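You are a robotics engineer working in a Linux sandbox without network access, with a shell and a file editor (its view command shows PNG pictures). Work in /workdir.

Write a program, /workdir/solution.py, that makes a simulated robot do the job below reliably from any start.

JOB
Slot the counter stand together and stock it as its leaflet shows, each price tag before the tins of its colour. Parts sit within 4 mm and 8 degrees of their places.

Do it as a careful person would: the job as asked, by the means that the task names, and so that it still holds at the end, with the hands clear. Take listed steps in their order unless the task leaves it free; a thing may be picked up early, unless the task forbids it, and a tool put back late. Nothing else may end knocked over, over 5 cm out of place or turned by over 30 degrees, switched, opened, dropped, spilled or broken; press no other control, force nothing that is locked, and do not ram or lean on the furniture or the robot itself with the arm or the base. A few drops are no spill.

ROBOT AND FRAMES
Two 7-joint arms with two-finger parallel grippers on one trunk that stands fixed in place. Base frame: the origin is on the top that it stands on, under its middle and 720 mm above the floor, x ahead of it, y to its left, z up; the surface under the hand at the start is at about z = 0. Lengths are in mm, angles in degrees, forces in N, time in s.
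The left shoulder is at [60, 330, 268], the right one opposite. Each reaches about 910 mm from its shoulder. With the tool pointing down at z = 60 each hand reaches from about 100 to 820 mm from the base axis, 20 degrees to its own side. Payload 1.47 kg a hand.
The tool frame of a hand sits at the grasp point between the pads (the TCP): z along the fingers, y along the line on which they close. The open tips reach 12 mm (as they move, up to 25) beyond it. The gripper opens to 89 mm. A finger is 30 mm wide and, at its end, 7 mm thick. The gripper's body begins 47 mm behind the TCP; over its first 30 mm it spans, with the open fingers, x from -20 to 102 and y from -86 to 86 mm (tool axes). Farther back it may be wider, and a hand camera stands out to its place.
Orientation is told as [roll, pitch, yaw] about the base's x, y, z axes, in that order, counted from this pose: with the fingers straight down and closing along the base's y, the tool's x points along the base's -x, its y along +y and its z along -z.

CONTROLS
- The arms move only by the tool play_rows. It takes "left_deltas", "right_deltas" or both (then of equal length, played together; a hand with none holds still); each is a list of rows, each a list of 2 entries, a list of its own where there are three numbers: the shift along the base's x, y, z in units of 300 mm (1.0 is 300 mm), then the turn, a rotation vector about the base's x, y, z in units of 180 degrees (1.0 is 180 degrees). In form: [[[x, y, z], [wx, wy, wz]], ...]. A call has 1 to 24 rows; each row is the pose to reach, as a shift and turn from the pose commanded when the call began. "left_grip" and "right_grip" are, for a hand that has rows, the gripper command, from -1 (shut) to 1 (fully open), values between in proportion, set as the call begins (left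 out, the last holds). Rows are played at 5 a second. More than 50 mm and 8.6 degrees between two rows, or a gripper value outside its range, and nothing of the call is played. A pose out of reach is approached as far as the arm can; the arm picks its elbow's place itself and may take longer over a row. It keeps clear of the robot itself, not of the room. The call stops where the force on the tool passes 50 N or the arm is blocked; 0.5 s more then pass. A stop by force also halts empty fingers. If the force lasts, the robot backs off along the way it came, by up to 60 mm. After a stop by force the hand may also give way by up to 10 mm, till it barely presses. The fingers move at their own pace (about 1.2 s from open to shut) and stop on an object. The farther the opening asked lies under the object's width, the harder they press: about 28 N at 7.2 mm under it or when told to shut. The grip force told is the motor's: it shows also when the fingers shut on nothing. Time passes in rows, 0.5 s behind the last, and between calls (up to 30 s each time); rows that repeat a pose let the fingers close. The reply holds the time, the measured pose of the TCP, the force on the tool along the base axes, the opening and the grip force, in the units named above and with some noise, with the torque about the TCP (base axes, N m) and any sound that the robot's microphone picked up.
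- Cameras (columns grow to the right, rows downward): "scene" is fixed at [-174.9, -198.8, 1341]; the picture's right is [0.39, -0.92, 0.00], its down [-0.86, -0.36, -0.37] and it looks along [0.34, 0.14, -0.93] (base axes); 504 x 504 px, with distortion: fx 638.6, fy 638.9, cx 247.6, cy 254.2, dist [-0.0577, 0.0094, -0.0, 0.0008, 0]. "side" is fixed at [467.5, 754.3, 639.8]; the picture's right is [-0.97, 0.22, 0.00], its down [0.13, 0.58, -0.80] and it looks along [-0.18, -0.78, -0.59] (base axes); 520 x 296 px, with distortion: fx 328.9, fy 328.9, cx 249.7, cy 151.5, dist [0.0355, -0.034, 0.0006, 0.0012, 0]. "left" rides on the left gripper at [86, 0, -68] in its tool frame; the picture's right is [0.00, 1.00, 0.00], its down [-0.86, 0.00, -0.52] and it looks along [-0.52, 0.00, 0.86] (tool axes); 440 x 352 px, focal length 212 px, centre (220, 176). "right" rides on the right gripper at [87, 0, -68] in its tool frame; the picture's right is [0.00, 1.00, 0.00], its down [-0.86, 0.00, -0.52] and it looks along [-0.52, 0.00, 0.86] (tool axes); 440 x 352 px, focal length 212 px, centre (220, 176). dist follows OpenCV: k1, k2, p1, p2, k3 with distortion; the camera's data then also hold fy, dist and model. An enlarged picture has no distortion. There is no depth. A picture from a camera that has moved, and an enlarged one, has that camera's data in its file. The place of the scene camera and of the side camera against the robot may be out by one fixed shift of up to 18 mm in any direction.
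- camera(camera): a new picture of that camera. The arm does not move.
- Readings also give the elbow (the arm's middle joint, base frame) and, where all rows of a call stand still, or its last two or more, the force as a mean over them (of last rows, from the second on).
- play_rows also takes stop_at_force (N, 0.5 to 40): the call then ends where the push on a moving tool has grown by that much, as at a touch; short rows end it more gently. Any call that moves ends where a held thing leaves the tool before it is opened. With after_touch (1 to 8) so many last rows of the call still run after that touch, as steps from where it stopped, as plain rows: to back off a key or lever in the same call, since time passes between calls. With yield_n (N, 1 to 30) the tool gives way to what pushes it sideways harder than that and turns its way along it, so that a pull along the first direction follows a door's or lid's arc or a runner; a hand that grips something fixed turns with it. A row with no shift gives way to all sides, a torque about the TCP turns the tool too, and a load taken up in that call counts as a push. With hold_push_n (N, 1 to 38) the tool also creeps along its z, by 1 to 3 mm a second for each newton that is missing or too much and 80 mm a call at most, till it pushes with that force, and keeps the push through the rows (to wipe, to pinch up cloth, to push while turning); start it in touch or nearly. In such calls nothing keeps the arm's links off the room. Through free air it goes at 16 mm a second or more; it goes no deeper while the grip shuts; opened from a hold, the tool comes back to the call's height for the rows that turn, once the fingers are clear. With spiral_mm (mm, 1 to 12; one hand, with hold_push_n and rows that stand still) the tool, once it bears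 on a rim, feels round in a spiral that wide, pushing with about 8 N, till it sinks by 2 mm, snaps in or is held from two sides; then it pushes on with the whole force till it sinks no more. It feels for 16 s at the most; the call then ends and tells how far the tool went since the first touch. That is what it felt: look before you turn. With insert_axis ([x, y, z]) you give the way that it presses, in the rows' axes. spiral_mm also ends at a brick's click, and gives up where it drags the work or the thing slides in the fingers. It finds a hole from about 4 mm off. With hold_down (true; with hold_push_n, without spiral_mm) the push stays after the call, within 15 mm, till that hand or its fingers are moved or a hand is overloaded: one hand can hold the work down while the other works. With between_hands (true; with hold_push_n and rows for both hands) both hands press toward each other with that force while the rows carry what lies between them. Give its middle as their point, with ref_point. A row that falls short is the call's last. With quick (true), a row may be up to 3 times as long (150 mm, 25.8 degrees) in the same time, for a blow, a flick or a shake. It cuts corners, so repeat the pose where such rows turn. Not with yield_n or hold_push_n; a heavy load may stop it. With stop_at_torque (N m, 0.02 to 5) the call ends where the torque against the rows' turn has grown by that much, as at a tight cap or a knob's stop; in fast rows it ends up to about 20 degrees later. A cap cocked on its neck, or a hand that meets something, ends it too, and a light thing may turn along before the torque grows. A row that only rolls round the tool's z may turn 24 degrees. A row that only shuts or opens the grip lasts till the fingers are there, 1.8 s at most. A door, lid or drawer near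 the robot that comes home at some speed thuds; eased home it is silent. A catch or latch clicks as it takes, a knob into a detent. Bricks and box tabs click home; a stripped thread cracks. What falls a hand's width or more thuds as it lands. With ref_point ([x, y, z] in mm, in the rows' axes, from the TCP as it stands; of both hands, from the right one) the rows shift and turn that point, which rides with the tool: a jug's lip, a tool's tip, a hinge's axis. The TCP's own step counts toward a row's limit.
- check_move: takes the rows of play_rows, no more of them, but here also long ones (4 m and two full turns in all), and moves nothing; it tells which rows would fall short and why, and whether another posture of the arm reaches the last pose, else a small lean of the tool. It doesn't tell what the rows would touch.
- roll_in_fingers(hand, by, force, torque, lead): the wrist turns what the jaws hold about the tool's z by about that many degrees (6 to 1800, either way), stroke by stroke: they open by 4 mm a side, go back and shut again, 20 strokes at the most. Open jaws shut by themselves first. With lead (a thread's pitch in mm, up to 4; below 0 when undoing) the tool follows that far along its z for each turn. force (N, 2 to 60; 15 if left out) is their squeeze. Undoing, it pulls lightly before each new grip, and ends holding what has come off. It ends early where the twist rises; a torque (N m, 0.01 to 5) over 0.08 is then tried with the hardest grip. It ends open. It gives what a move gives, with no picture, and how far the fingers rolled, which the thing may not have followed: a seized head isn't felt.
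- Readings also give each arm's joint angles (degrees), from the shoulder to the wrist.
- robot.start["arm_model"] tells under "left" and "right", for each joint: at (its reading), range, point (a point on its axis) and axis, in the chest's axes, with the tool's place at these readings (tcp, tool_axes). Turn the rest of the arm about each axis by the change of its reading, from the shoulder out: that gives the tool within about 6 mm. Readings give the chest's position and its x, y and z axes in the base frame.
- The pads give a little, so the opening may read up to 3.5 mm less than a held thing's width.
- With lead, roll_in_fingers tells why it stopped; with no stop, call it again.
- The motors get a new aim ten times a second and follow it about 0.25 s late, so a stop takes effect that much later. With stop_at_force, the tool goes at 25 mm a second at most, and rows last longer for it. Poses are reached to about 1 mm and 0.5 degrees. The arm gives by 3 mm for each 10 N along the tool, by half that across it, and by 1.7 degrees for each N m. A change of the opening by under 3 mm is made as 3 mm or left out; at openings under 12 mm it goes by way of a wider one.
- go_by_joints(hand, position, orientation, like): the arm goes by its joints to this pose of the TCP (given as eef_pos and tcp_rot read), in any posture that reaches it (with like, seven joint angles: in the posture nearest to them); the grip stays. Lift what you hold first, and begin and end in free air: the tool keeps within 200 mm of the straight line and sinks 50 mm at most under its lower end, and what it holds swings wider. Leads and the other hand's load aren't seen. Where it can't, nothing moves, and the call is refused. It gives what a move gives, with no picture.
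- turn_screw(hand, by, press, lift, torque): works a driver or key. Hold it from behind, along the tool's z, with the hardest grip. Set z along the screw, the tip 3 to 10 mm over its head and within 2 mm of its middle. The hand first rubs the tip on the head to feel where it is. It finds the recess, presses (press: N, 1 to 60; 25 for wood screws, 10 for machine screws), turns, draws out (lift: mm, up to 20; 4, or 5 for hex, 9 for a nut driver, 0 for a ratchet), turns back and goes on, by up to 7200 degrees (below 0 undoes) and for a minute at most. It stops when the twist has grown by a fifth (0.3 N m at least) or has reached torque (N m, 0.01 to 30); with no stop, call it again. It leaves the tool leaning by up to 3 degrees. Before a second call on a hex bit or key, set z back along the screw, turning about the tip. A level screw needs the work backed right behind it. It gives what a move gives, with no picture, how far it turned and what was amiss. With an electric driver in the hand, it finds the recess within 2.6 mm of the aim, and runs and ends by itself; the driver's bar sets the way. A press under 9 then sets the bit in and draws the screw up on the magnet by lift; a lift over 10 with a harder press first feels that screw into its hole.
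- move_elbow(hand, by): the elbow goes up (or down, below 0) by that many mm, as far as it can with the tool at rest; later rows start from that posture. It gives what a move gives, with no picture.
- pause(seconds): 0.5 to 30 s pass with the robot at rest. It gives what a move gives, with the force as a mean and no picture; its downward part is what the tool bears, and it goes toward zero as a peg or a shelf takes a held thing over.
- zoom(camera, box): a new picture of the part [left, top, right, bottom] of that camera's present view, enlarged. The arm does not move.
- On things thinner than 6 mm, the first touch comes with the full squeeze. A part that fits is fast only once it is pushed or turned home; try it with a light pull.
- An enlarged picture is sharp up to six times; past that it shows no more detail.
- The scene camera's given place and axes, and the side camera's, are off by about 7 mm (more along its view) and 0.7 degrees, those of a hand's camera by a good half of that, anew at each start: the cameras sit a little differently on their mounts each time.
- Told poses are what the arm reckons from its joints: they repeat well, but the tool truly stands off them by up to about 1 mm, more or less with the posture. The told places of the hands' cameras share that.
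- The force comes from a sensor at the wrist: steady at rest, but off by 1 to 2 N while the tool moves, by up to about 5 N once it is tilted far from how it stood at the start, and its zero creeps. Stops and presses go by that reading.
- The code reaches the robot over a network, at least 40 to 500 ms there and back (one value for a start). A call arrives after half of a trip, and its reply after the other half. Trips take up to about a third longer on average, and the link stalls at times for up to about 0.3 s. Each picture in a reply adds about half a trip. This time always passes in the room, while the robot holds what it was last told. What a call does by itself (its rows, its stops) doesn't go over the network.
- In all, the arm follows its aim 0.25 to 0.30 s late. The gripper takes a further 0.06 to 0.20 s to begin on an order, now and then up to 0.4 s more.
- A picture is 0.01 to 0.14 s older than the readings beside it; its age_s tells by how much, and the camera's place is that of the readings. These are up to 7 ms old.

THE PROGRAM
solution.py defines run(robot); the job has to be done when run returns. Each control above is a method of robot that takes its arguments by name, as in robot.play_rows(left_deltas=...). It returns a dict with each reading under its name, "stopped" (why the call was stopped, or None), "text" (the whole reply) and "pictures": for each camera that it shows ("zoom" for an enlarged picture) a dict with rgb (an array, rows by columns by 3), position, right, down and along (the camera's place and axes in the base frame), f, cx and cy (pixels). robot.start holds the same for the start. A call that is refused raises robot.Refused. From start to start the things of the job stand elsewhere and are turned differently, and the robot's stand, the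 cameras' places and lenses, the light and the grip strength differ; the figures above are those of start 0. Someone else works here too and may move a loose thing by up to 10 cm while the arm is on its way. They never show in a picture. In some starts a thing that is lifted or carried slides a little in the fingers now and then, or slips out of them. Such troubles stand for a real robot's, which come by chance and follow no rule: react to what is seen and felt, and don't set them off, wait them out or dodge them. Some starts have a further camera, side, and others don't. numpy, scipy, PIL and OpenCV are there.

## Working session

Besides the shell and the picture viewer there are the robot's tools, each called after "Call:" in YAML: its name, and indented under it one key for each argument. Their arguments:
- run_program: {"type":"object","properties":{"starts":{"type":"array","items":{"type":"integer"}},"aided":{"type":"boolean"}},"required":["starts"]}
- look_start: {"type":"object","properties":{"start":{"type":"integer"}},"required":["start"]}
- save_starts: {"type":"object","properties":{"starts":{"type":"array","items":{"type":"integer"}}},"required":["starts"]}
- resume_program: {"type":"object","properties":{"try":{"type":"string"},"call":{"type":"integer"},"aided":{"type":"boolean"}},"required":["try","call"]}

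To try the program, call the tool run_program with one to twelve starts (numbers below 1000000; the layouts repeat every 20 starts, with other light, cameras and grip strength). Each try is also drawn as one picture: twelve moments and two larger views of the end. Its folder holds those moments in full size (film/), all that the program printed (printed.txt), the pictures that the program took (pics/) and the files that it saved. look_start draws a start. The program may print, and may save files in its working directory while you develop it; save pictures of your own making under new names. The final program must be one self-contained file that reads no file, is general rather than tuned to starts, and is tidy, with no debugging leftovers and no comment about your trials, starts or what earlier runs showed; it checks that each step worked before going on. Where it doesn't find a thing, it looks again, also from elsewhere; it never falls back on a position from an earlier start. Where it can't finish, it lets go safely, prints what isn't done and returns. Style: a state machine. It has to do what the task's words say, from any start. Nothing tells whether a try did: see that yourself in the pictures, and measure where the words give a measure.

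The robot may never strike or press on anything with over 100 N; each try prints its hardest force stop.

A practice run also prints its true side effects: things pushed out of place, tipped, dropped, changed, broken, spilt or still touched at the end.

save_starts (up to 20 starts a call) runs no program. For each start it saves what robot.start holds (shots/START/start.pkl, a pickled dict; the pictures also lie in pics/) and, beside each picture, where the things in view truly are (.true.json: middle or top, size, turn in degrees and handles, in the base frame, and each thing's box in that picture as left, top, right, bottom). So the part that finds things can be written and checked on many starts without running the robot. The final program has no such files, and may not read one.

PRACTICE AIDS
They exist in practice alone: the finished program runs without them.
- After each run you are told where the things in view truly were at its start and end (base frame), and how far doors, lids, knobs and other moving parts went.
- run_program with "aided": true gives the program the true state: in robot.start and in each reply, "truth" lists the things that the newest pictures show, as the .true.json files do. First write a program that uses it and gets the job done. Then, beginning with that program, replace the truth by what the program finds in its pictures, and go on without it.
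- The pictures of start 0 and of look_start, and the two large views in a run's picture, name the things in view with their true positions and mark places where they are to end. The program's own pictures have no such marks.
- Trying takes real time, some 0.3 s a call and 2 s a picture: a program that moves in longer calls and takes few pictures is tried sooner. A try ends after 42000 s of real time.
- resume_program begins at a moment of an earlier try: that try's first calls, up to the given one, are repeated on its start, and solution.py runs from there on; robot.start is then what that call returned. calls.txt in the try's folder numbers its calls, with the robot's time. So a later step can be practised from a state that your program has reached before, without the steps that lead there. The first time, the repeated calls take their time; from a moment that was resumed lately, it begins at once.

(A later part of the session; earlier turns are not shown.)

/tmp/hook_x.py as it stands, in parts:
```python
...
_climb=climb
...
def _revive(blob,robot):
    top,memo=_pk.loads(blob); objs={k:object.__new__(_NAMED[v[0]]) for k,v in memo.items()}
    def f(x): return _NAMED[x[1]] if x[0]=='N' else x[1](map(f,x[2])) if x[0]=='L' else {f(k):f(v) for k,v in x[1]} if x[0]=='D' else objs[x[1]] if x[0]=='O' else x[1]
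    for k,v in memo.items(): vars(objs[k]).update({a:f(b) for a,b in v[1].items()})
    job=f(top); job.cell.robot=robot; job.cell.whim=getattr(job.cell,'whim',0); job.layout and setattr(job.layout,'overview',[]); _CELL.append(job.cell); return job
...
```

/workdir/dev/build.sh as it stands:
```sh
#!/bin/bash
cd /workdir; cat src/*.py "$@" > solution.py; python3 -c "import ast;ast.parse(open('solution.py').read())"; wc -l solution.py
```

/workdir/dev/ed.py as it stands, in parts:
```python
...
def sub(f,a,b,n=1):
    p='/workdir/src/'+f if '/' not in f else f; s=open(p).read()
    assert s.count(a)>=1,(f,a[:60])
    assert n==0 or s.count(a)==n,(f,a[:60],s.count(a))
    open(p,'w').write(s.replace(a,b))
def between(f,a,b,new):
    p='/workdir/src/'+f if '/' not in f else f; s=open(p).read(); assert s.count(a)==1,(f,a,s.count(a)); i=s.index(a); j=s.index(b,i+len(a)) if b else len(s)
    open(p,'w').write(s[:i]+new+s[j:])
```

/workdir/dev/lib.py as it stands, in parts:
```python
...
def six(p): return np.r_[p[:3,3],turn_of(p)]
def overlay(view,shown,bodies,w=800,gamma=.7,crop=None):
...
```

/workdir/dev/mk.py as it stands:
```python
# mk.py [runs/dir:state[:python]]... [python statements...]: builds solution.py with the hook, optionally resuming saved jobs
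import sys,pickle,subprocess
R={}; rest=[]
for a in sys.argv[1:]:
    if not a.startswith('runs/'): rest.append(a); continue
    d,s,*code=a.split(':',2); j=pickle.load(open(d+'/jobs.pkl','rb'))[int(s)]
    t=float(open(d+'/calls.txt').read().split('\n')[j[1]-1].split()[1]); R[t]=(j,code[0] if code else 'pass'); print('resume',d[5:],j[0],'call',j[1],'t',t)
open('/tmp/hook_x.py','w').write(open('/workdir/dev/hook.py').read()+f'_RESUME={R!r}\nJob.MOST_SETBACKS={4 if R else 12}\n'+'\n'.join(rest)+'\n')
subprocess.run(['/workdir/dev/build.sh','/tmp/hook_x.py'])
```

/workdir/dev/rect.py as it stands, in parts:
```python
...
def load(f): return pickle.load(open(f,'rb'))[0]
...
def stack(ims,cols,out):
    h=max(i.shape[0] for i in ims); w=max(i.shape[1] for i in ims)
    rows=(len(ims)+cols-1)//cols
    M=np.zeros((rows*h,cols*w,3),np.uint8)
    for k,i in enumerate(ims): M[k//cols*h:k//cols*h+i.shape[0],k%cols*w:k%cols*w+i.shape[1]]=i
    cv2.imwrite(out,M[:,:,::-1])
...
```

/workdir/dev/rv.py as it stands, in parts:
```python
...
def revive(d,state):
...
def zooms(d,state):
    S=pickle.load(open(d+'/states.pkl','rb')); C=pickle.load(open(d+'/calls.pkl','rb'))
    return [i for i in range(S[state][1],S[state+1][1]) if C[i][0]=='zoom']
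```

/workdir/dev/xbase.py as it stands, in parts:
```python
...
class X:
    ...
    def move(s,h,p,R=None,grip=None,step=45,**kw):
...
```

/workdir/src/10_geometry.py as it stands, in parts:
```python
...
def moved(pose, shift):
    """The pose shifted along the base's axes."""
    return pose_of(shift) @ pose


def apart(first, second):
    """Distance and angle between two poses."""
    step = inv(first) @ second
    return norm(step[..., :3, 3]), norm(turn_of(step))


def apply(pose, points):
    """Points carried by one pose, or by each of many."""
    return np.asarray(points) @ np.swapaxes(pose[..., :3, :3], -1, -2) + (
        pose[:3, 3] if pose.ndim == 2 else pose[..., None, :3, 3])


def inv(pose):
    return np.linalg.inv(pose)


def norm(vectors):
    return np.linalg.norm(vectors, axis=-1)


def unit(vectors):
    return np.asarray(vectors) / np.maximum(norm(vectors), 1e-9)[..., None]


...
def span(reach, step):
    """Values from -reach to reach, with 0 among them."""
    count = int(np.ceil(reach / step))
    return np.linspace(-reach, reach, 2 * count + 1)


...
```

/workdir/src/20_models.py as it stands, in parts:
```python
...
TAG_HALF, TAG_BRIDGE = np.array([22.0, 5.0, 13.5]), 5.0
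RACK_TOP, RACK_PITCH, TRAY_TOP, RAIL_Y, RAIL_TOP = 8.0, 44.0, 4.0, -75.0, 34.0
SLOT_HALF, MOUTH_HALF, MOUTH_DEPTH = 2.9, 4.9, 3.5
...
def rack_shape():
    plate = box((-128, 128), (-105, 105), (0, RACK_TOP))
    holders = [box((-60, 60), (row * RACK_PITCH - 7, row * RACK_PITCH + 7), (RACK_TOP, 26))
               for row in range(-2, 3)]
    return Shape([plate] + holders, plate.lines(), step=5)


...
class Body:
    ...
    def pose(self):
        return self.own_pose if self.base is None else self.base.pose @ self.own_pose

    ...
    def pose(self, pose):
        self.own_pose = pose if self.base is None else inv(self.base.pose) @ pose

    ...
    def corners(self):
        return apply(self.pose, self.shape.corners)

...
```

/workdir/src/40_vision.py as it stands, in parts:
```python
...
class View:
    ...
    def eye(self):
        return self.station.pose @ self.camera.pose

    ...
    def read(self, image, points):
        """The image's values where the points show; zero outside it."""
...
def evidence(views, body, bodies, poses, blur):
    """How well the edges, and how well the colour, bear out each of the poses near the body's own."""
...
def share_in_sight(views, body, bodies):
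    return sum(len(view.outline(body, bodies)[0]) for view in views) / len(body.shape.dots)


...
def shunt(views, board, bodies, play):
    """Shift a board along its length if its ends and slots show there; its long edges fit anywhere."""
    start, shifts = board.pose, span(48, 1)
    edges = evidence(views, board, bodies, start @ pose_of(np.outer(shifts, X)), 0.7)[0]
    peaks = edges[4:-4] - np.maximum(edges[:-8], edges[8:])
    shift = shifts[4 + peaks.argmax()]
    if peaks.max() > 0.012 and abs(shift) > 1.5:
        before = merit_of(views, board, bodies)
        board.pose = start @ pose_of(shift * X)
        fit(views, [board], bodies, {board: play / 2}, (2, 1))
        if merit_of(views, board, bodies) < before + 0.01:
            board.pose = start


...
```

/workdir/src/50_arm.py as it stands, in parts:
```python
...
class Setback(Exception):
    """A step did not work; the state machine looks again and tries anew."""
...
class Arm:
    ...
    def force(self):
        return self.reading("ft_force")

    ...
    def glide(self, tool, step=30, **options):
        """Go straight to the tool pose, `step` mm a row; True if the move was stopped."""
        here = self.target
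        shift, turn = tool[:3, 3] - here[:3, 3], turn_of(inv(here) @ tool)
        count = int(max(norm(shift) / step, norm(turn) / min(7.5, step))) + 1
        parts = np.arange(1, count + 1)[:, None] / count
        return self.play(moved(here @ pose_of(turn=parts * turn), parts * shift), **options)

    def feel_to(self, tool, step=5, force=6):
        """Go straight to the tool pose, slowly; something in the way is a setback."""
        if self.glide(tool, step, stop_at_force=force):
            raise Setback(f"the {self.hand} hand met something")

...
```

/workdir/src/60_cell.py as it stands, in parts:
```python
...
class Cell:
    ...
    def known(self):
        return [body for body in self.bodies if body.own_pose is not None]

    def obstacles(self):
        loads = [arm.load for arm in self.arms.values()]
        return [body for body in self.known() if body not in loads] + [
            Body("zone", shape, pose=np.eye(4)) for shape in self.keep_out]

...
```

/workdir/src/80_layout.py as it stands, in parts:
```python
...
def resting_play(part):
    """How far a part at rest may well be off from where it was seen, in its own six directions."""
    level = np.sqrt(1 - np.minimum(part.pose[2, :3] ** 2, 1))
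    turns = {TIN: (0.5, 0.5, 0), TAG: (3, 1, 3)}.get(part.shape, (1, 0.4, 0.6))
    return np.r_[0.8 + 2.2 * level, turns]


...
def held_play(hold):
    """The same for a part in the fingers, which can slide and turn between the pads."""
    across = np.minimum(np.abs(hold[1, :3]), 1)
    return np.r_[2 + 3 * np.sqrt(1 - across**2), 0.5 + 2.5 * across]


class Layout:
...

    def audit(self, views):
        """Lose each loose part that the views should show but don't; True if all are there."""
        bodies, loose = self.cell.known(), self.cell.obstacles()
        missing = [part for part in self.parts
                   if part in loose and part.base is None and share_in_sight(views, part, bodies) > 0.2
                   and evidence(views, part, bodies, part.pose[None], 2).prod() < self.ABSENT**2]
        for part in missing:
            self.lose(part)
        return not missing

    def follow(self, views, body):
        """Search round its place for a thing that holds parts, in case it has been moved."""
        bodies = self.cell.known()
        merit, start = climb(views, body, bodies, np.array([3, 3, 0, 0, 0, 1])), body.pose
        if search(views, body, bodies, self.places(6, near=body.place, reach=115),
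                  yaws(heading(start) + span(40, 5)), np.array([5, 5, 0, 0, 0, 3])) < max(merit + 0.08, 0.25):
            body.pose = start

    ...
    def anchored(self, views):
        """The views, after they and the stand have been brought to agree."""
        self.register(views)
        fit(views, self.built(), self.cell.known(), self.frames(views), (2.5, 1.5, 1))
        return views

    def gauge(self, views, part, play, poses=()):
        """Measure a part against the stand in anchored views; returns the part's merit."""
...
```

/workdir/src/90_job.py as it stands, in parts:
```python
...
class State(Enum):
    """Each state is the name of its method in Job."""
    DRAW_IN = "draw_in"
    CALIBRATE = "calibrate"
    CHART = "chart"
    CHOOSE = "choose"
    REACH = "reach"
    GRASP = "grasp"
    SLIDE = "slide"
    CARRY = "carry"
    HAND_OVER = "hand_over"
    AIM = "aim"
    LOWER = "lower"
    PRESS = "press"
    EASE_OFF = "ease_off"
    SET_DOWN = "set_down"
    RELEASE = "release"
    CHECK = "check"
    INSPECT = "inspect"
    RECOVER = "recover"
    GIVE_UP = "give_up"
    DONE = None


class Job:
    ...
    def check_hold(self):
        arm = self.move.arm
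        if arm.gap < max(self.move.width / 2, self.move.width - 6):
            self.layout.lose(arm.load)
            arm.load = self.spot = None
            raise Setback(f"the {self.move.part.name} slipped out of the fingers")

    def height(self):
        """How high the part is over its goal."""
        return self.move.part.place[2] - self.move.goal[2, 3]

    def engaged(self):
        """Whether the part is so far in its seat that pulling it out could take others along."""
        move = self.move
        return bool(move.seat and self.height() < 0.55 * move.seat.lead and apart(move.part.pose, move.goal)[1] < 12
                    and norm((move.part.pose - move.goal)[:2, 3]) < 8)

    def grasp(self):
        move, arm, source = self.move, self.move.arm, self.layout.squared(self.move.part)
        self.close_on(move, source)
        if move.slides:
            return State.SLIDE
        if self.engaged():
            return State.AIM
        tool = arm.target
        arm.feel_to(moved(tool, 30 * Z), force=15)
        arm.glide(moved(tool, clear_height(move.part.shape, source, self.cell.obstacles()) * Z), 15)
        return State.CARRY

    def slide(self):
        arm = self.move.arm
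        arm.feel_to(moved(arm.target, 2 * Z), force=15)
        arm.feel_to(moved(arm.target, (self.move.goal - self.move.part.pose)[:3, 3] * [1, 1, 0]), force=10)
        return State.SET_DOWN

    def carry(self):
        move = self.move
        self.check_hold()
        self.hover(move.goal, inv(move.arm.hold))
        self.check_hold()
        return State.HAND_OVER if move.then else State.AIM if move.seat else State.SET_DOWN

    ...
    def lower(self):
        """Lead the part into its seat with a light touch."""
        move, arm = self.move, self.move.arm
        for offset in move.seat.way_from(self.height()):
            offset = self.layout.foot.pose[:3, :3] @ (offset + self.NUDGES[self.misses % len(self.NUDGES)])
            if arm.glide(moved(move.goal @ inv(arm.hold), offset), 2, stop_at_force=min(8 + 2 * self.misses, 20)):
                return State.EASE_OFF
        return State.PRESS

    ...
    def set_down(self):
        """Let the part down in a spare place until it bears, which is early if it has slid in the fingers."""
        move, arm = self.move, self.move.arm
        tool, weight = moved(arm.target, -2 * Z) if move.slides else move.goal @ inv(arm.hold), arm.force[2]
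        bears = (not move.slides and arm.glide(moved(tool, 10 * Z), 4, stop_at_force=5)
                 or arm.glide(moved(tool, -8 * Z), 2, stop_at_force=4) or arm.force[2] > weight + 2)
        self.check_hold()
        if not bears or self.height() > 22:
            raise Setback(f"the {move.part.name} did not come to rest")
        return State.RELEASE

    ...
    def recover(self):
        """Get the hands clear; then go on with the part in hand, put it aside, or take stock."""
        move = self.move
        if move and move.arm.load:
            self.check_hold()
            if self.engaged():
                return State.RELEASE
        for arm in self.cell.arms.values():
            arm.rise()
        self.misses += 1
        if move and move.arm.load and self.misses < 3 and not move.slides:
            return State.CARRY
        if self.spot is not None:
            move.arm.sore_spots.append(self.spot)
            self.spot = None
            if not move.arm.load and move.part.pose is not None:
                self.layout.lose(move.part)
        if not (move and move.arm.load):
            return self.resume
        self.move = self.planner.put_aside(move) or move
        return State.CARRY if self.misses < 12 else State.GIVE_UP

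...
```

```bash
cd /workdir; cat src/70_grips.py src/85_planner.py
```

```text
# ------------------------------------------------------------------- grips

MOST_LEAN = 66
PASSING_WAY = 90  # from how far a hand comes straight up to a part that the other holds out


@dataclass
class Grips:
    """Ways to hold a shape: tool poses in its frame, its width between the pads, and costs."""
    poses: np.ndarray
    width: float
    play: float  # by how much the fingers stand wider before and after
    costs: np.ndarray


def grips_on(corners, frames, play, anchor, leans, offsets, depths, least_area):
    """Grips on a convex block, with the pads across the y axis of each of the frames."""
    corners = apply(inv(frames[0]), corners)
    width, outline = np.ptp(corners[:, 1]), ConvexHull(corners[:, ::2]).equations
    face = grid(*(np.arange(low + 0.5, high) for low, high in zip(corners.min(0)[::2], corners.max(0)[::2])))
    face = np.insert(face[(face @ outline[:, :2].T + outline[:, 2] < 0).all(-1)], 1, 0, axis=1)
    poses, costs = [], []
    for lean, offset in itertools.product(leans, offsets):
        tool = pose_of(anchor, lean * Y) @ pose_of(offset * X) @ DOWN
        local = apply(inv(tool), face)
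        under_pad = np.abs(local[:, 0]) < 14
        for depth in depths if under_pad.any() else ():
            tip = local[under_pad, 2].min() + depth
            touched = face[under_pad & (local[:, 2] < tip - 1)]
            if len(touched) >= least_area:
                lever = abs(touched[:, 0].mean() - face[:, 0].mean())
                poses.append(tool @ pose_of((tip - tip_reach(width)) * Z))
                costs.append(0.5 * lever + 0.25 * abs(lean) + 40 * least_area / len(touched))
    poses = frames[:, None, None] @ np.array(poses) @ yaws([0, 180])[:, None]
    return Grips(poses.reshape(-1, 4, 4), width, play, np.tile(costs, 2 * len(frames)))


def edge_grips(shape):
    """Grips across the upper and lower edges of a board that lies flat; for a side, towards its low end."""
    corners = grid((-42, -12), (-2.5, 2.5), (SIDE.low[2], side_rim(-12))) if shape is SIDE else shape.corners
    return grips_on(corners, pose_of(corners.mean(0), np.outer((90, -90), X)), 12, 0 * Z, [0],
                    [0] if shape is SIDE else span(100, 20), (3.3, 7, 12), 70)


@lru_cache(maxsize=None)
def grips_for(shape):
    """The grips in which a part can be seated, then those that serve only to pick it up."""
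    all_round = span(180, 15)[1:]
    if shape is TIN:
        across = yaws(np.arange(0, 180, 18))
        return [grips_on(TIN.corners, across, 4, 38 * Z, span(54, 9), [0], (18, 24, 30, 36), 450),
                grips_on(TIN.corners, across, 8, 0 * Z, all_round, span(24, 12), (30, 38), 330)]
    if shape is TAG:
        leans = np.r_[span(60, 7.5), 112.5 + span(37.5, 12.5), span(37.5, 12.5) - 112.5]
        return [grips_on(TAG.corners, yaws([0]), 6, 8 * Z, span(50, 10), span(30, 6), (8, 12, 16, 21, 27), 110),
                grips_on(TAG.corners, yaws([90]), 6, 0 * Z, leans, span(20, 4), np.arange(7, 23, 1.5), 45)]
    anchor = (11, 0, side_rim(11) - 10) if shape is SIDE else (shape.high[2] - 10) * Z
    grips = [grips_on(shape.corners, yaws([0]), 8, anchor, span(50, 10), span(60, 15), (16, 22, 30, 37), 380),
             grips_on(shape.corners, yaws([0]), 10, 0 * Z, all_round, span(120, 20), (18, 28), 300)]
    return grips if shape is CROSS["header"] else [*grips, edge_grips(shape)]


@dataclass
class Move:
    """How a part gets to a goal: by which arm and in which grip."""
    cost: float
    part: Body
    goal: np.ndarray
    arm: Arm
    grip: np.ndarray
    width: float
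    play: float
    seat: Seat = None  # none where the part is only put aside
    slides: bool = False  # whether it stays in its row of the rack
    then: object = None  # the other arm's Move, where the part is only held out to it


def way_up(tools):
    """The steepest direction along the pads."""
    across = tools[..., :3, 1]
    return unit(Z - across * across[..., 2:])


def clear_height(shape, pose, bodies):
    """How far the shape has to be lifted from the pose to have room all round."""
    heights = np.arange(55, 240, 15)
    rooms = room_for(apply(moved(pose, np.outer(heights, Z)), shape.feelers), 0, bodies)
    return heights[rooms < 20].max(initial=heights[0] - 15) + 15


def handicaps(arm, tools, gap, height, bodies):
    """What it costs to come down by `height` to each tool pose with that opening; inf if it can't be done."""
    _, firsts, repeats = np.unique(tools.reshape(-1, 16).round(1) + 0.0, axis=0,
                                   return_index=True, return_inverse=True)
    tools = tools[firsts]
    leans = angle(tools[:, :3, 2], -Z)
    lowest = apply(tools, fingers(round(gap)).corners)[..., 2].min(-1)
    costs = np.where((leans < MOST_LEAN) & (lowest > 1.5), 0.2 * leans, np.inf)
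    for spot in arm.sore_spots:
        costs += np.clip(60 - np.add(*apart(spot, tools)), 0, 45)
    tightness = np.zeros(len(tools))
    for lift in (0, height, height / 2):
        left = np.flatnonzero(costs < np.inf)
        if len(left):
            joints = posture(arm.hand, moved(tools[left], lift * way_up(tools[left])))
            costs[left[np.isnan(joints[:, 0])]] = np.inf
            left, joints = left[costs[left] < np.inf], joints[costs[left] < np.inf]
        for first in range(0, len(left), 200):
            some, postures = left[first:first + 200], joints[first:first + 200]
            others = np.max([arm.elbow_room(postures, rest) for rest in arm.other.rests()[2:]], 0)
            links = np.minimum(arm.link_room(postures, bodies), others) - 4
            hand = hand_room(link_poses(arm.hand, postures)[-1], gap, bodies, 8) - 1
            costs[some] += np.where((links > 0) & (hand > 0), 20 * np.clip(1 - links / 30, 0, 1) ** 2, np.inf)
            tightness[some] = np.clip(1 - hand / 5, tightness[some], 1)
    return (costs + 40 * tightness**2)[repeats.ravel()]


def best_move(arms, part, goals, bodies, any_grip=False):
    """The cheapest Move of the part to one of the goals (pose, cost) among the other bodies, or None."""
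    best = Move(np.inf, *[None] * 6)
    for arm, grips in itertools.product(arms if goals else (), grips_for(part.shape)[:None if any_grip else 1]):
        poses, extras = (np.array(column) for column in zip(*goals))
        gap, lifts = grips.width + grips.play, [clear_height(part.shape, pose, bodies) for pose in (part.pose, poses[0])]
        picks = np.full(len(grips.costs), np.inf)
        apt = np.flatnonzero(angle(poses[:, None, 2, :3], -grips.poses[:, :3, 2]).min(0) < MOST_LEAN)
        picks[apt] = grips.costs[apt] + handicaps(arm, part.pose @ grips.poses[apt], gap, lifts[0], [*bodies, part])
        bounds = (extras[:, None] + picks).ravel()
        for pairs in np.array_split(np.argsort(bounds), len(bounds) // 400 + 1):
            pairs = pairs[bounds[pairs] < best.cost]
            if not len(pairs):
                break
            ends, holds = poses[pairs // len(picks)], grips.poses[pairs % len(picks)]
            costs = bounds[pairs] + handicaps(arm, ends @ holds, gap, lifts[1], bodies)
            if costs.min() < best.cost:
                best = Move(costs.min(), part, ends[costs.argmin()], arm, holds[costs.argmin()], grips.width, grips.play)
    return best if best.arm else None


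def meeting(give, bodies):
    """The best pose in the air for a part to pass from one hand to the other, or None."""
    take, turns = give.then, pose_of(turn=Rotation.random(2000, 0).as_rotvec(degrees=True))
    turns = turns[np.argsort(np.maximum((turns @ give.grip)[:, 2, 2], (turns @ take.grip)[:, 2, 2]))[:120]]
    poses = (pose_of(grid((250, 330), span(120, 120), (220, 320)))[:, None] @ turns).reshape(-1, 4, 4)
    costs = 0.05 * poses[:, 2, 3] + np.where(room_for(apply(poses, give.part.shape.feelers[::4]), 0, bodies) > 35, 0, np.inf)
    links = []
    for move, height in ((give, 45), (take, PASSING_WAY)):
        costs += handicaps(move.arm, poses @ move.grip, move.width + move.play, height, bodies)
        links += arm_balls(move.arm.hand, np.nan_to_num(posture(move.arm.hand, poses @ move.grip)))
    costs[ball_gaps(*links) < 50] = np.inf
    return poses[costs.argmin()] if costs.min() < np.inf else None


def best_hand_over(arms, part, goals, bodies):
    """The cheapest Move by which one hand picks a board up and passes it to the other, or None."""
    faces, *others = grips_for(part.shape)
    lift, moves = clear_height(part.shape, part.pose, bodies), []
    for arm in arms:
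        puts = np.array([cost + faces.costs + handicaps(arm.other, goal @ faces.poses, faces.width + faces.play,
                                                        clear_height(part.shape, goal, bodies), bodies)
                         for goal, cost in goals])
        for grips in others:
            picks = grips.costs + handicaps(arm, part.pose @ grips.poses, grips.width + grips.play, lift, [*bodies, part])
            for pick in np.argsort(picks)[:min(60, (picks < np.inf).sum())]:
                room = ball_gaps(*hand_balls(faces.poses, faces.width), *hand_balls(grips.poses[pick], grips.width))
                costs = picks[pick] + puts + np.where(room > 1.5 * SELF_MARGIN, np.maximum(40 - room, 0), np.inf)
                goal, put = np.unravel_index(costs.argmin(), costs.shape)
                take = Move(0, part, goals[goal][0], arm.other, faces.poses[put], faces.width, faces.play)
                moves.append(Move(costs.min(), part, None, arm, grips.poses[pick], grips.width, grips.play, then=take))
    for move in sorted(moves, key=lambda move: move.cost)[:40:4]:
        move.goal = meeting(move, bodies) if move.cost < np.inf else None
        if move.goal is not None:
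            return move
    return None


# ----------------------------------------------------------------- planner

class Planner:
    """Chooses the next move: a part into its seat, or else whatever makes that possible."""

    SLIDE = 108  # how far a board can be slid along its row of the rack and still stand

    def __init__(self, cell, layout):
        self.cell, self.layout = cell, layout

    def others(self, part, without=()):
        return [body for body in self.cell.obstacles() if body is not part and body not in without]

    def move_to(self, part, goals, without=(), any_grip=False):
        return best_move(self.cell.arms.values(), part, goals, self.others(part, without), any_grip)

    def free_rows(self, board):
        """Poses in the empty rows of the rack, each with a cost."""
        rows = pose_of(grid([0], span(2 * RACK_PITCH, RACK_PITCH), [RACK_TOP + board.shape.high[2]]))
        poses = (self.layout.rack.pose @ rows[:, None] @ yaws([0, 180])).reshape(-1, 4, 4)
        rooms = room_for(apply(poses, board.shape.feelers), 0, self.others(board, [self.layout.rack]), 90)
        return [(pose, 0.3 * (90 - room)) for pose, room in zip(poses, rooms) if room > 20]

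    def spare_goals(self, part, tilts=(0,)):
        """Poses on the bare table with room all round, each with a cost; for a board, in the rack."""
        if part in self.layout.boards:
            return self.free_rows(part)
        places = grid(np.arange(130, 500, 15), np.arange(-540, 540, 15), [30])
        room = np.min([room_for(places[:, None] + np.outer((-25, 10, 60), Z), 0, self.others(part), 100)]
                      + [norm((places - shoulder(hand))[:, :2]) - 140 for hand in HANDS], 0)
        costs = np.where(room > 45, 0.05 * norm(places - part.place) + 0.5 * (100 - room)
                         + 0.3 * np.maximum(250 - norm(places - self.layout.foot.place), 0), np.inf)
        goals = []
        while len(goals) < 70 * len(tilts) and costs.min() < np.inf:
            place = places[costs.argmin()]
            for tilt, turn in itertools.product(tilts, span(180, 18)[1:]):
                pose = pose_of(place, (heading(part.pose) + turn) * Z) @ pose_of(turn=tilt * X)
                goals.append((moved(pose, -apply(pose, part.shape.corners)[:, 2].min() * Z),
                              costs.min() + 0.05 * abs(turn)))
            costs[norm(places - place) < 90] = np.inf
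        return goals

    def lying_goals(self, part):
        """Spare poses, lying on the table, from which a leaning gripper can stand a tag or tin up."""
        goals = [goal for goal in self.spare_goals(part, (90, -90)) if sum(apart(goal[0], part.pose)) > 45]
        tools = np.reshape([frame(pose[:3, 3] + 8 * Z, end * pose[:3, 0], -Z - pose[:3, 2]) @ pose_of(-28 * Z)
                            for end in (-1, 1) for pose, _ in goals], (-1, 4, 4))
        later = [handicaps(arm, tools, 50, 55, self.others(part)) for arm in self.cell.arms.values()]
        return [(pose, cost + 3 * more) for (pose, cost), more in zip(goals, np.reshape(later, (4, -1)).min(0))
                if more < np.inf]

    def pass_on(self, board, goals, seat, without):
        """A move that passes a fallen board to the other hand, which seats it or else puts it in the rack."""
        for goals, seat in ((goals, seat), (self.free_rows(board), None)):
            move = goals and best_hand_over(self.cell.arms.values(), board, goals, self.others(board, without))
            if move:
                move.then.seat, move.cost = seat, move.cost + 200
                return move
        return None

    def advance(self, part, seat, without=()):
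        """A move into the seat, or one that brings a part that lies about to where it can be taken better."""
        goals = [(self.layout.foot.pose @ pose, cost) for pose, cost in seat.poses(part.shape)]
        move = self.move_to(part, goals, without)
        if move:
            move.seat = seat
        elif not self.layout.stands_ready(part):
            move = self.move_to(part, self.spare_goals(part), without, any_grip=True) or (
                self.pass_on(part, goals, seat, without) if part in self.layout.boards
                else self.move_to(part, self.lying_goals(part), without, any_grip=True))
        return move

    def put_aside(self, move):
        """The move changed, so that it sets the part in hand down in a spare place."""
        goals, grip, bodies = self.spare_goals(move.part), inv(move.arm.hold), self.others(move.part)
        costs = [cost + handicaps(move.arm, (goal @ grip)[None], move.width + move.play, 70, bodies)[0]
                 for goal, cost in goals]
        if min(costs, default=np.inf) == np.inf:
            return None
        return replace(move, goal=goals[np.argmin(costs)][0], grip=grip, seat=None, slides=False, then=None)

    def clear_way(self, part, seat):
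        """A move that takes away a neighbour which leaves the gripper no room at the part."""
        loose = [other for other in self.layout.parts
                 if other is not part and other.base is None and other.pose is not None]
        near = sorted((other.distance(part.corners, 90).min(), index) for index, other in enumerate(loose))
        blockers = [loose[index] for distance, index in near if distance < 90]
        if not self.advance(part, seat, blockers):
            return None
        for other in blockers[::-1]:
            fewer = [blocker for blocker in blockers if blocker is not other]
            if fewer and self.advance(part, seat, fewer):
                blockers = fewer
        moves = (self.slide(blocker, part, seat) if blocker in self.layout.boards and self.layout.stands_ready(blocker)
                 else self.move_to(blocker, self.spare_goals(blocker), any_grip=True) for blocker in blockers)
        return next(filter(None, moves), None)

    def slide(self, board, part, seat):
        """The move along its row of the rack by which a board best makes room for a part."""
        start, rack, options = board.pose, self.layout.rack.pose, []
        for end in (-self.SLIDE, self.SLIDE):
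            goal = moved(start, (end - apply(inv(rack), board.place)[0]) * rack[:3, 0])
            others = [body for body in self.cell.known() if body not in (board, self.layout.rack)]
            if room_for(apply(goal, board.shape.feelers)[None], 0, others)[0] > 20:
                move = self.move_to(board, [(goal, 0)])
                board.pose = goal
                after = self.advance(part, seat)
                board.pose = start
                if move and after:
                    move.cost, move.slides = move.cost + after.cost, True
                    options.append(move)
        return min(options, key=lambda move: move.cost, default=None)

    def next_move(self, seat):
        parts = self.layout.loose(seat.name)
        moves = list(filter(None, (self.advance(part, seat) for part in parts)))
        move = (min(moves, key=lambda move: move.cost, default=None)
                or next(filter(None, (self.clear_way(part, seat) for part in parts)), None))
        if move is None:
            raise Setback(f"there is no way to take the {seat.name}")
        return move
```

```bash
cd /workdir; cat > /tmp/v.py <<'E'
exec(open('/workdir/dev/rv.py').read())
d='runs/039_start89'
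ims=[]
for st in (85,61,64):
    job,cell,lay,V=revive(d,st); z=zooms(d,st); print(z); part=job.move.part
    if st==64:
        job2,cell2,_,_=revive(d,st+1); part=job2.move.part; cell=cell2
    for k in (z[:2] if st!=64 else z[1:3]): ims.append(overlay(V[k],[part],cell.known(),520))
stack(ims,3,'my/m.png')
E
python3 /tmp/v.py
```

```text
[491, 493]
[415, 417]
[427, 430, 435]
```

View /workdir/my/m.png

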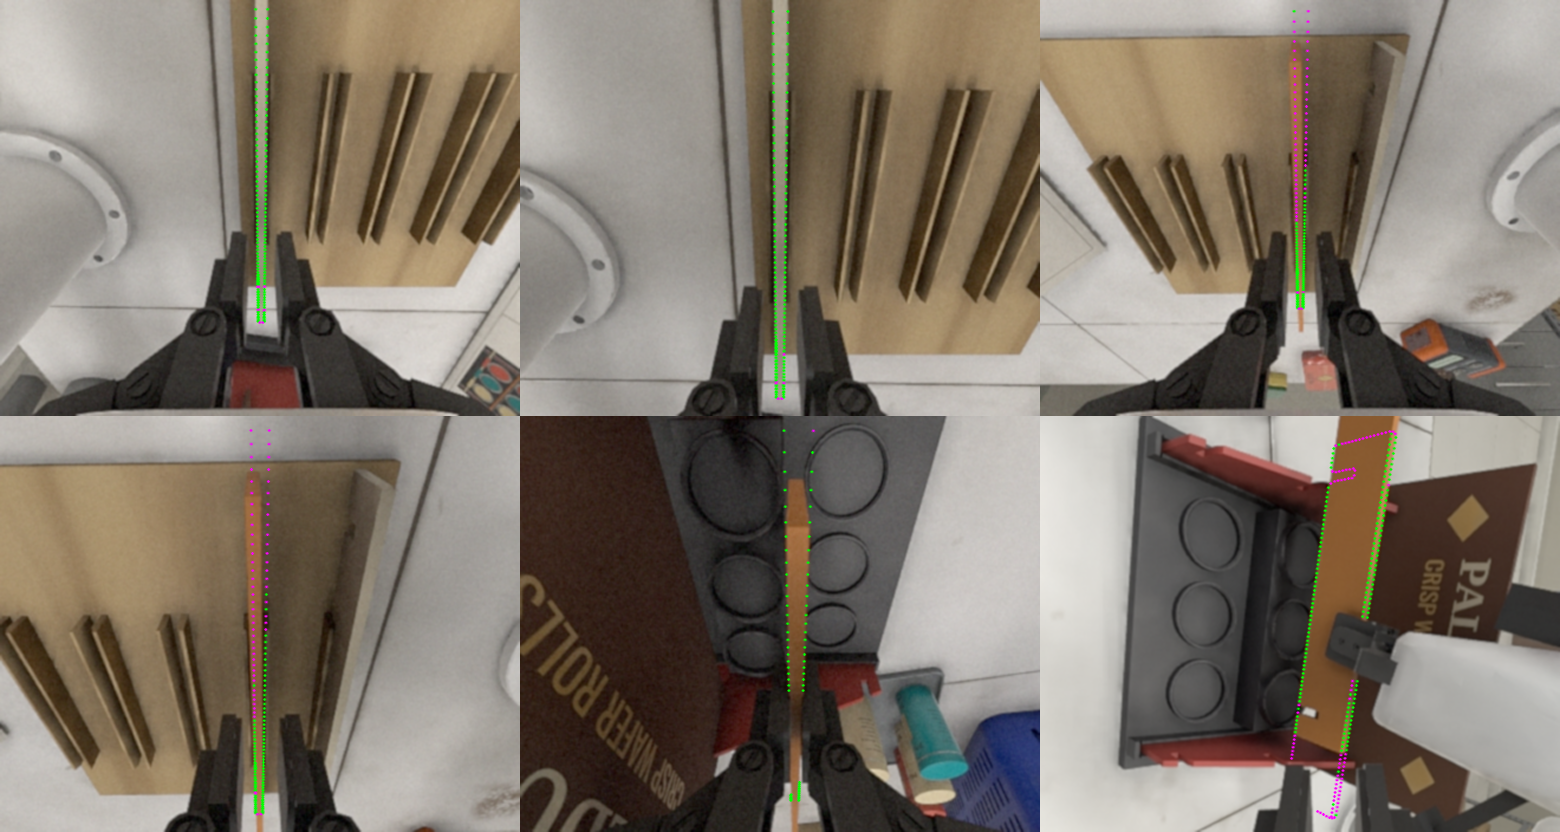

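```bash
cd /workdir; cat > /tmp/e.py <<'E'
exec(open('/workdir/dev/ed.py').read())
between('90_job.py','    def slide(self):','    def carry(self):','''    def shift(self):
        """Move a board along its row of the rack, just over the groove, at whose end its slots would catch."""
        move, arm = self.move, self.move.arm
        start = arm.target @ arm.hold
        step = start[:3, 0] * (start[:3, 0] @ (move.goal - start)[:3, 3])
        move.goal = moved(start, step)
        arm.feel_to(moved(arm.target, (RIB_TOP - RACK_TOP + 5) * Z), force=15)
        self.check_hold()
        arm.feel_to(moved(arm.target, step), force=4)
        return State.SET_DOWN

''')
sub('90_job.py','SLIDE = "slide"','SHIFT = "shift"')
sub('90_job.py','''        if move.slides:
            return State.SLIDE''','''        if move.shifts:
            return State.SHIFT''')
between('90_job.py','''        tool, weight = moved(arm.target, -2 * Z) if move.slides''','''            raise Setback(f"the {move.part.name} did not come to rest")''','''        tool, weight = move.goal @ inv(arm.hold), arm.force[2]
        bears = (arm.glide(moved(tool, 10 * Z), 4, stop_at_force=5)
                 or arm.glide(moved(tool, -8 * Z), 2, stop_at_force=4) or arm.force[2] > weight + 2)
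        self.check_hold()
        if not bears or self.height() > (13 if move.part in self.layout.boards else 22):
''')
sub('90_job.py',' and self.misses < 3 and not move.slides:',' and self.misses < 3:')
sub('90_job.py','''        """Lead the part into its seat with a light touch."""
        move, arm = self.move, self.move.arm
''','''        """Lead the part into its seat with a light touch; if it hangs far beside that, it is raised first."""
        move, arm = self.move, self.move.arm
        if self.offset() > 7:
            lowest = move.part.corners[:, 2].min() - apply(move.goal, move.part.shape.corners)[:, 2].min()
            arm.glide(moved(arm.target, max(move.seat.lead + 4 - lowest, 0) * Z), 5)
''')
between('90_job.py','    def engaged(self):','    def grasp(self):','''    def offset(self):
        """How far the part is beside its goal."""
        return norm((self.move.part.pose - self.move.goal)[:2, 3])

    def engaged(self):
        """Whether the part is so far in its seat that pulling it out could take others along."""
        move = self.move
        return bool(move.seat and self.height() < 0.55 * move.seat.lead and self.offset() < 7
                    and apart(move.part.pose, move.goal)[1] < 12)

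''')
sub('70_grips.py','slides: bool = False','shifts: bool = False')
sub('85_planner.py','SLIDE = 108  # how far a board can be slid along','SHIFT = 108  # how far a board can be shifted along')
sub('85_planner.py','self.SLIDE','self.SHIFT',2)
sub('85_planner.py','slides=False','shifts=False'); sub('85_planner.py','move.slides','move.shifts'); sub('85_planner.py','self.slide(','self.shift('); sub('85_planner.py','def slide(','def shift(')
sub('20_models.py','RACK_TOP, RACK_PITCH, TRAY_TOP, RAIL_Y, RAIL_TOP = 8.0, 44.0, 4.0, -75.0, 34.0','RACK_TOP, RIB_TOP, RACK_PITCH = 8.0, 26.0, 44.0\nTRAY_TOP, RAIL_TOP, RAIL_Y = 4.0, 34.0, -75.0')
sub('20_models.py','(RACK_TOP, 26))','(RACK_TOP, RIB_TOP))')
sub('40_vision.py','''    start, shifts = board.pose, span(48, 1)
''','''    start, shifts = board.pose, span(100, 1)
    views = [view for view in views if abs(unit(view.eye[:3, 3] - board.place) @ start[:3, 1]) > 0.25]
''')
between('80_layout.py','    def audit(self, views):','''        for part in missing:''','''    def audit(self, views):
        """Lose each loose part that the views should show but don't, or whose rack has moved; True if there is none."""
        bodies, start = self.cell.known(), self.rack.pose
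        loose = [part for part in self.cell.obstacles() if part in self.parts and part.base is None]
        if set(loose) & set(self.boards) and share_in_sight(views, self.rack, bodies) > 0.2:
            self.follow(views, self.rack)
        missing = [part for part in loose if part in self.boards and apart(start, self.rack.pose)[0] > 6
                   or share_in_sight(views, part, bodies) > 0.2
                   and evidence(views, part, bodies, part.pose[None], 2).prod() < self.ABSENT**2]
''')
E
python3 /tmp/e.py; grep -n "slides\|SLIDE" src/*; cat > /tmp/v.py <<'E'
exec(open('/workdir/dev/rv.py').read())
_ECHO=False
for d in ('runs/039_start89','runs/039_start88','runs/039_start90'):
  S=pickle.load(open(d+'/states.pkl','rb')); J=pickle.load(open(d+'/jobs.pkl','rb')); C=pickle.load(open(d+'/calls.pkl','rb'))
  _,cell0,_,V=revive(d,3)
  for st in range(3,120):
    if S[st][0] not in('reach','aim'): continue
    job=_revive(J[st][2],None); cell,lay=job.cell,job.layout; part=job.move.part
    if 'board' not in part.name: continue
    z=[i for i in range(S[st][1],S[st+1][1]) if C[i][0]=='zoom']
    if S[st][0]=='reach':
        p=lay.rack.pose; sh=share_in_sight([V[z[0]]],lay.rack,cell.known()); q=part.pose; ok=lay.audit([V[z[0]]]); out=f'{d[-2:]} {st} {part.name[:4]} share {sh:.2f} {ok} {six(inv(p)@lay.rack.pose)[[0,1,5]].round(1)}'
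        if ok and len(z)>1: m=_climb([V[k] for k in z[1:]],part,cell.known(),resting_play(part)); out+=f' conf {m:.2f} {six(inv(q)@part.pose).round(1)}'
        print(out)
    elif d[-2:]=='89' and st==64:
        job2=_revive(J[st+1][2],None); cell,lay,part=job2.cell,job2.layout,job2.move.part; q=part.pose
        views=lay.anchored([V[k] for k in z[1:]]); m=lay.gauge(views,part,held_play(job2.move.arm.hold)); print('gauge',m,six(inv(q)@part.pose))
E
python3 /tmp/v.py
```

```text
89 4 side share 0.03 True [ 0. -0. -0.] conf 0.70 [-0.5  0.5 -0.4  0.4 -0.   0.1]
89 13 head share 0.18 True [ 0. -0. -0.] conf 0.51 [-0.7 -0.  -0.1 -0.  -0.1  0. ]
89 20 side share 0.33 False [-52.1   0.7   0.7]
89 25 side share 0.12 True [ 0.  0. -0.] conf 0.59 [ 1.1 -0.5 -0.2 -0.3  0.2 -0. ]
89 38 side share 0.26 False [-0.2  0.3  0.1]
89 40 side share 0.28 True [0.1 0.8 0.1] conf 0.76 [-0.9  0.6 -1.4  0.5  0.1 -0.1]
89 52 head share 0.35 True [-0.2 -0.2  0.1] conf 0.49 [ 0.5 -0.  -0.2  0.1 -0.   0. ]
89 61 midd share 0.31 True [ 0.5 -0.5  0. ] conf 0.61 [-2.3  1.   0.  -0.5 -0.2  0.7]
gauge 0.6695207855738575 [-47.89   0.02  -0.35   0.03   0.05  -0.02]
89 74 midd share 0.00 True [0. 0. 0.] conf 0.52 [ 3.3  0.2  0.5  0.3 -0.2 -0. ]
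89 85 fron share 0.19 True [0. 0. 0.] conf 0.65 [-1.7 -0.5 -0.3 -1.2  0.1 -0. ]
89 87 fron share 0.31 True [0.9 0.3 0. ] conf 0.46 [-1.7  0.4 -0.1  1.  -0.2  0. ]
89 104 fron share 0.18 True [0. 0. 0.] conf 0.65 [-0.4 -0.   0.1 -0.4  0.1 -0. ]
89 106 fron share 0.16 True [0. 0. 0.] conf 0.45 [ 5.1 -5.  -0.3 -0.4  0.3  0.2]
89 108 fron share 0.17 True [0. 0. 0.] conf 0.54 [ 5.1 -0.  -0.4  1.1 -0.1 -0.3]
89 113 fron share 0.19 True [ 0. -0. -0.] conf 0.66 [-1.6 -0.2 -0.4 -0.9  0.  -0. ]
89 115 fron share 0.18 True [ 0. -0. -0.] conf 0.71 [-1.6 -0.5  0.5 -1.2  0.1  0. ]
88 4 side share 0.03 True [-0. -0.  0.] conf 0.70 [-0.7 -0.2 -0.4 -0.2 -0.1 -0.3]
88 13 head share 0.16 True [-0. -0.  0.] conf 0.57 [ 1.1 -1.1  0.2 -1.   0.3 -0.1]
88 20 side share 0.33 False [-58.6  -0.2   0.7]
88 25 head share 0.23 True [ 0.5 -0.1  0. ] conf 0.52 [-0.8 -0.6  0.1  0.3 -0.  -0. ]
88 32 side share 0.30 False [-59.1  -2.4   0.4]
88 37 side share 0.29 True [ 0.1 -0.3 -0. ] conf 0.63 [-0.9 -0.1 -0.5  0.2  0.1 -0.1]
88 46 head share 0.49 True [ 0.   0.4 -0.1] conf 0.36 [-0.9 -1.6  0.7  1.7 -0.2 -0. ]
88 55 midd share 0.13 True [-0.  0. -0.] conf 0.26 [-3.7  0.4 -0.9 -0.8 -0.3  0.8]
88 57 midd share 0.15 True [ 0.  0. -0.] conf 0.63 [-1.8 -0.3  0.4 -0.2  0.3  0. ]
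88 69 fron share 0.16 True [ 0.  0. -0.] conf 0.27 [-3.4 -5.2  0.9 -0.4  0.6  0.7]
88 71 fron share 0.19 True [ 0.  0. -0.] conf 0.64 [-1.1  0.1  0.4 -0.1  0.3 -0. ]
90 4 side share 0.03 True [ 0.  0. -0.] conf 0.66 [ 0.3  0.4 -0.1  0.   0.   0.1]
90 13 head share 0.17 True [ 0.  0. -0.] conf 0.49 [-2.6 -0.3 -0.2  0.1  0.2 -0. ]
90 20 side share 0.33 True [ 0.9 -0.4 -0. ] conf 0.65 [ 0.4  0.   0.1 -0.1 -0.2  0.1]
90 29 head share 0.33 True [-1.1 -0.7 -0.1] conf 0.50 [ 1.6  0.1 -0.2  0.4  0.   0. ]
90 38 midd share 0.11 True [ 0.  0. -0.] conf 0.60 [-1.2  0.8  0.2 -1.  -0.   0. ]
90 47 fron share 0.20 True [ 0.  0. -0.] conf 0.65 [-1.1  1.1 -0.2 -0.2  0.2  0. ]
```

```bash
cd /workdir; sed -i 's/share_in_sight(views, self.rack, bodies) > 0.2:/share_in_sight(views, self.rack, bodies) > 0.1:/' src/80_layout.py; python3 /tmp/v.py | awk '$5<0.2 && $5>0.1' | cut -c1-50 | paste - - -; python3 dev/mk.py
```

```text
89 13 head share 0.18 True [-0.1 -0.2 -0. ] conf 0	89 25 side share 0.12 True [ 2.3 -0.8 -0.1] conf 0	89 85 fron share 0.19 True [ 0.   0.2 -0. ] conf 0
89 104 fron share 0.18 True [ 0.   0.4 -0.1] conf 	89 106 fron share 0.16 True [0.1 0.5 0.1] conf 0.4	89 108 fron share 0.17 True [ 0.5  0.3 -0. ] conf 
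89 113 fron share 0.19 True [-0.4  0.1  0.1] conf 	89 115 fron share 0.18 True [-0.2  0.   0. ] conf 	88 13 head share 0.16 True [-0.8  0.3 -0. ] conf 0
88 55 midd share 0.13 True [ 0.1  0.4 -0.1] conf 0	88 57 midd share 0.15 True [-0.4 -0.5  0. ] conf 0	88 69 fron share 0.16 True [-0.3  0.1 -0.1] conf 0
88 71 fron share 0.19 True [ 0.   0.2 -0.1] conf 0	90 13 head share 0.17 True [-1.5 -0.1 -0.1] conf 0	90 38 midd share 0.11 True [-0.2  0.7  0. ] conf 0
2688 solution.py
```

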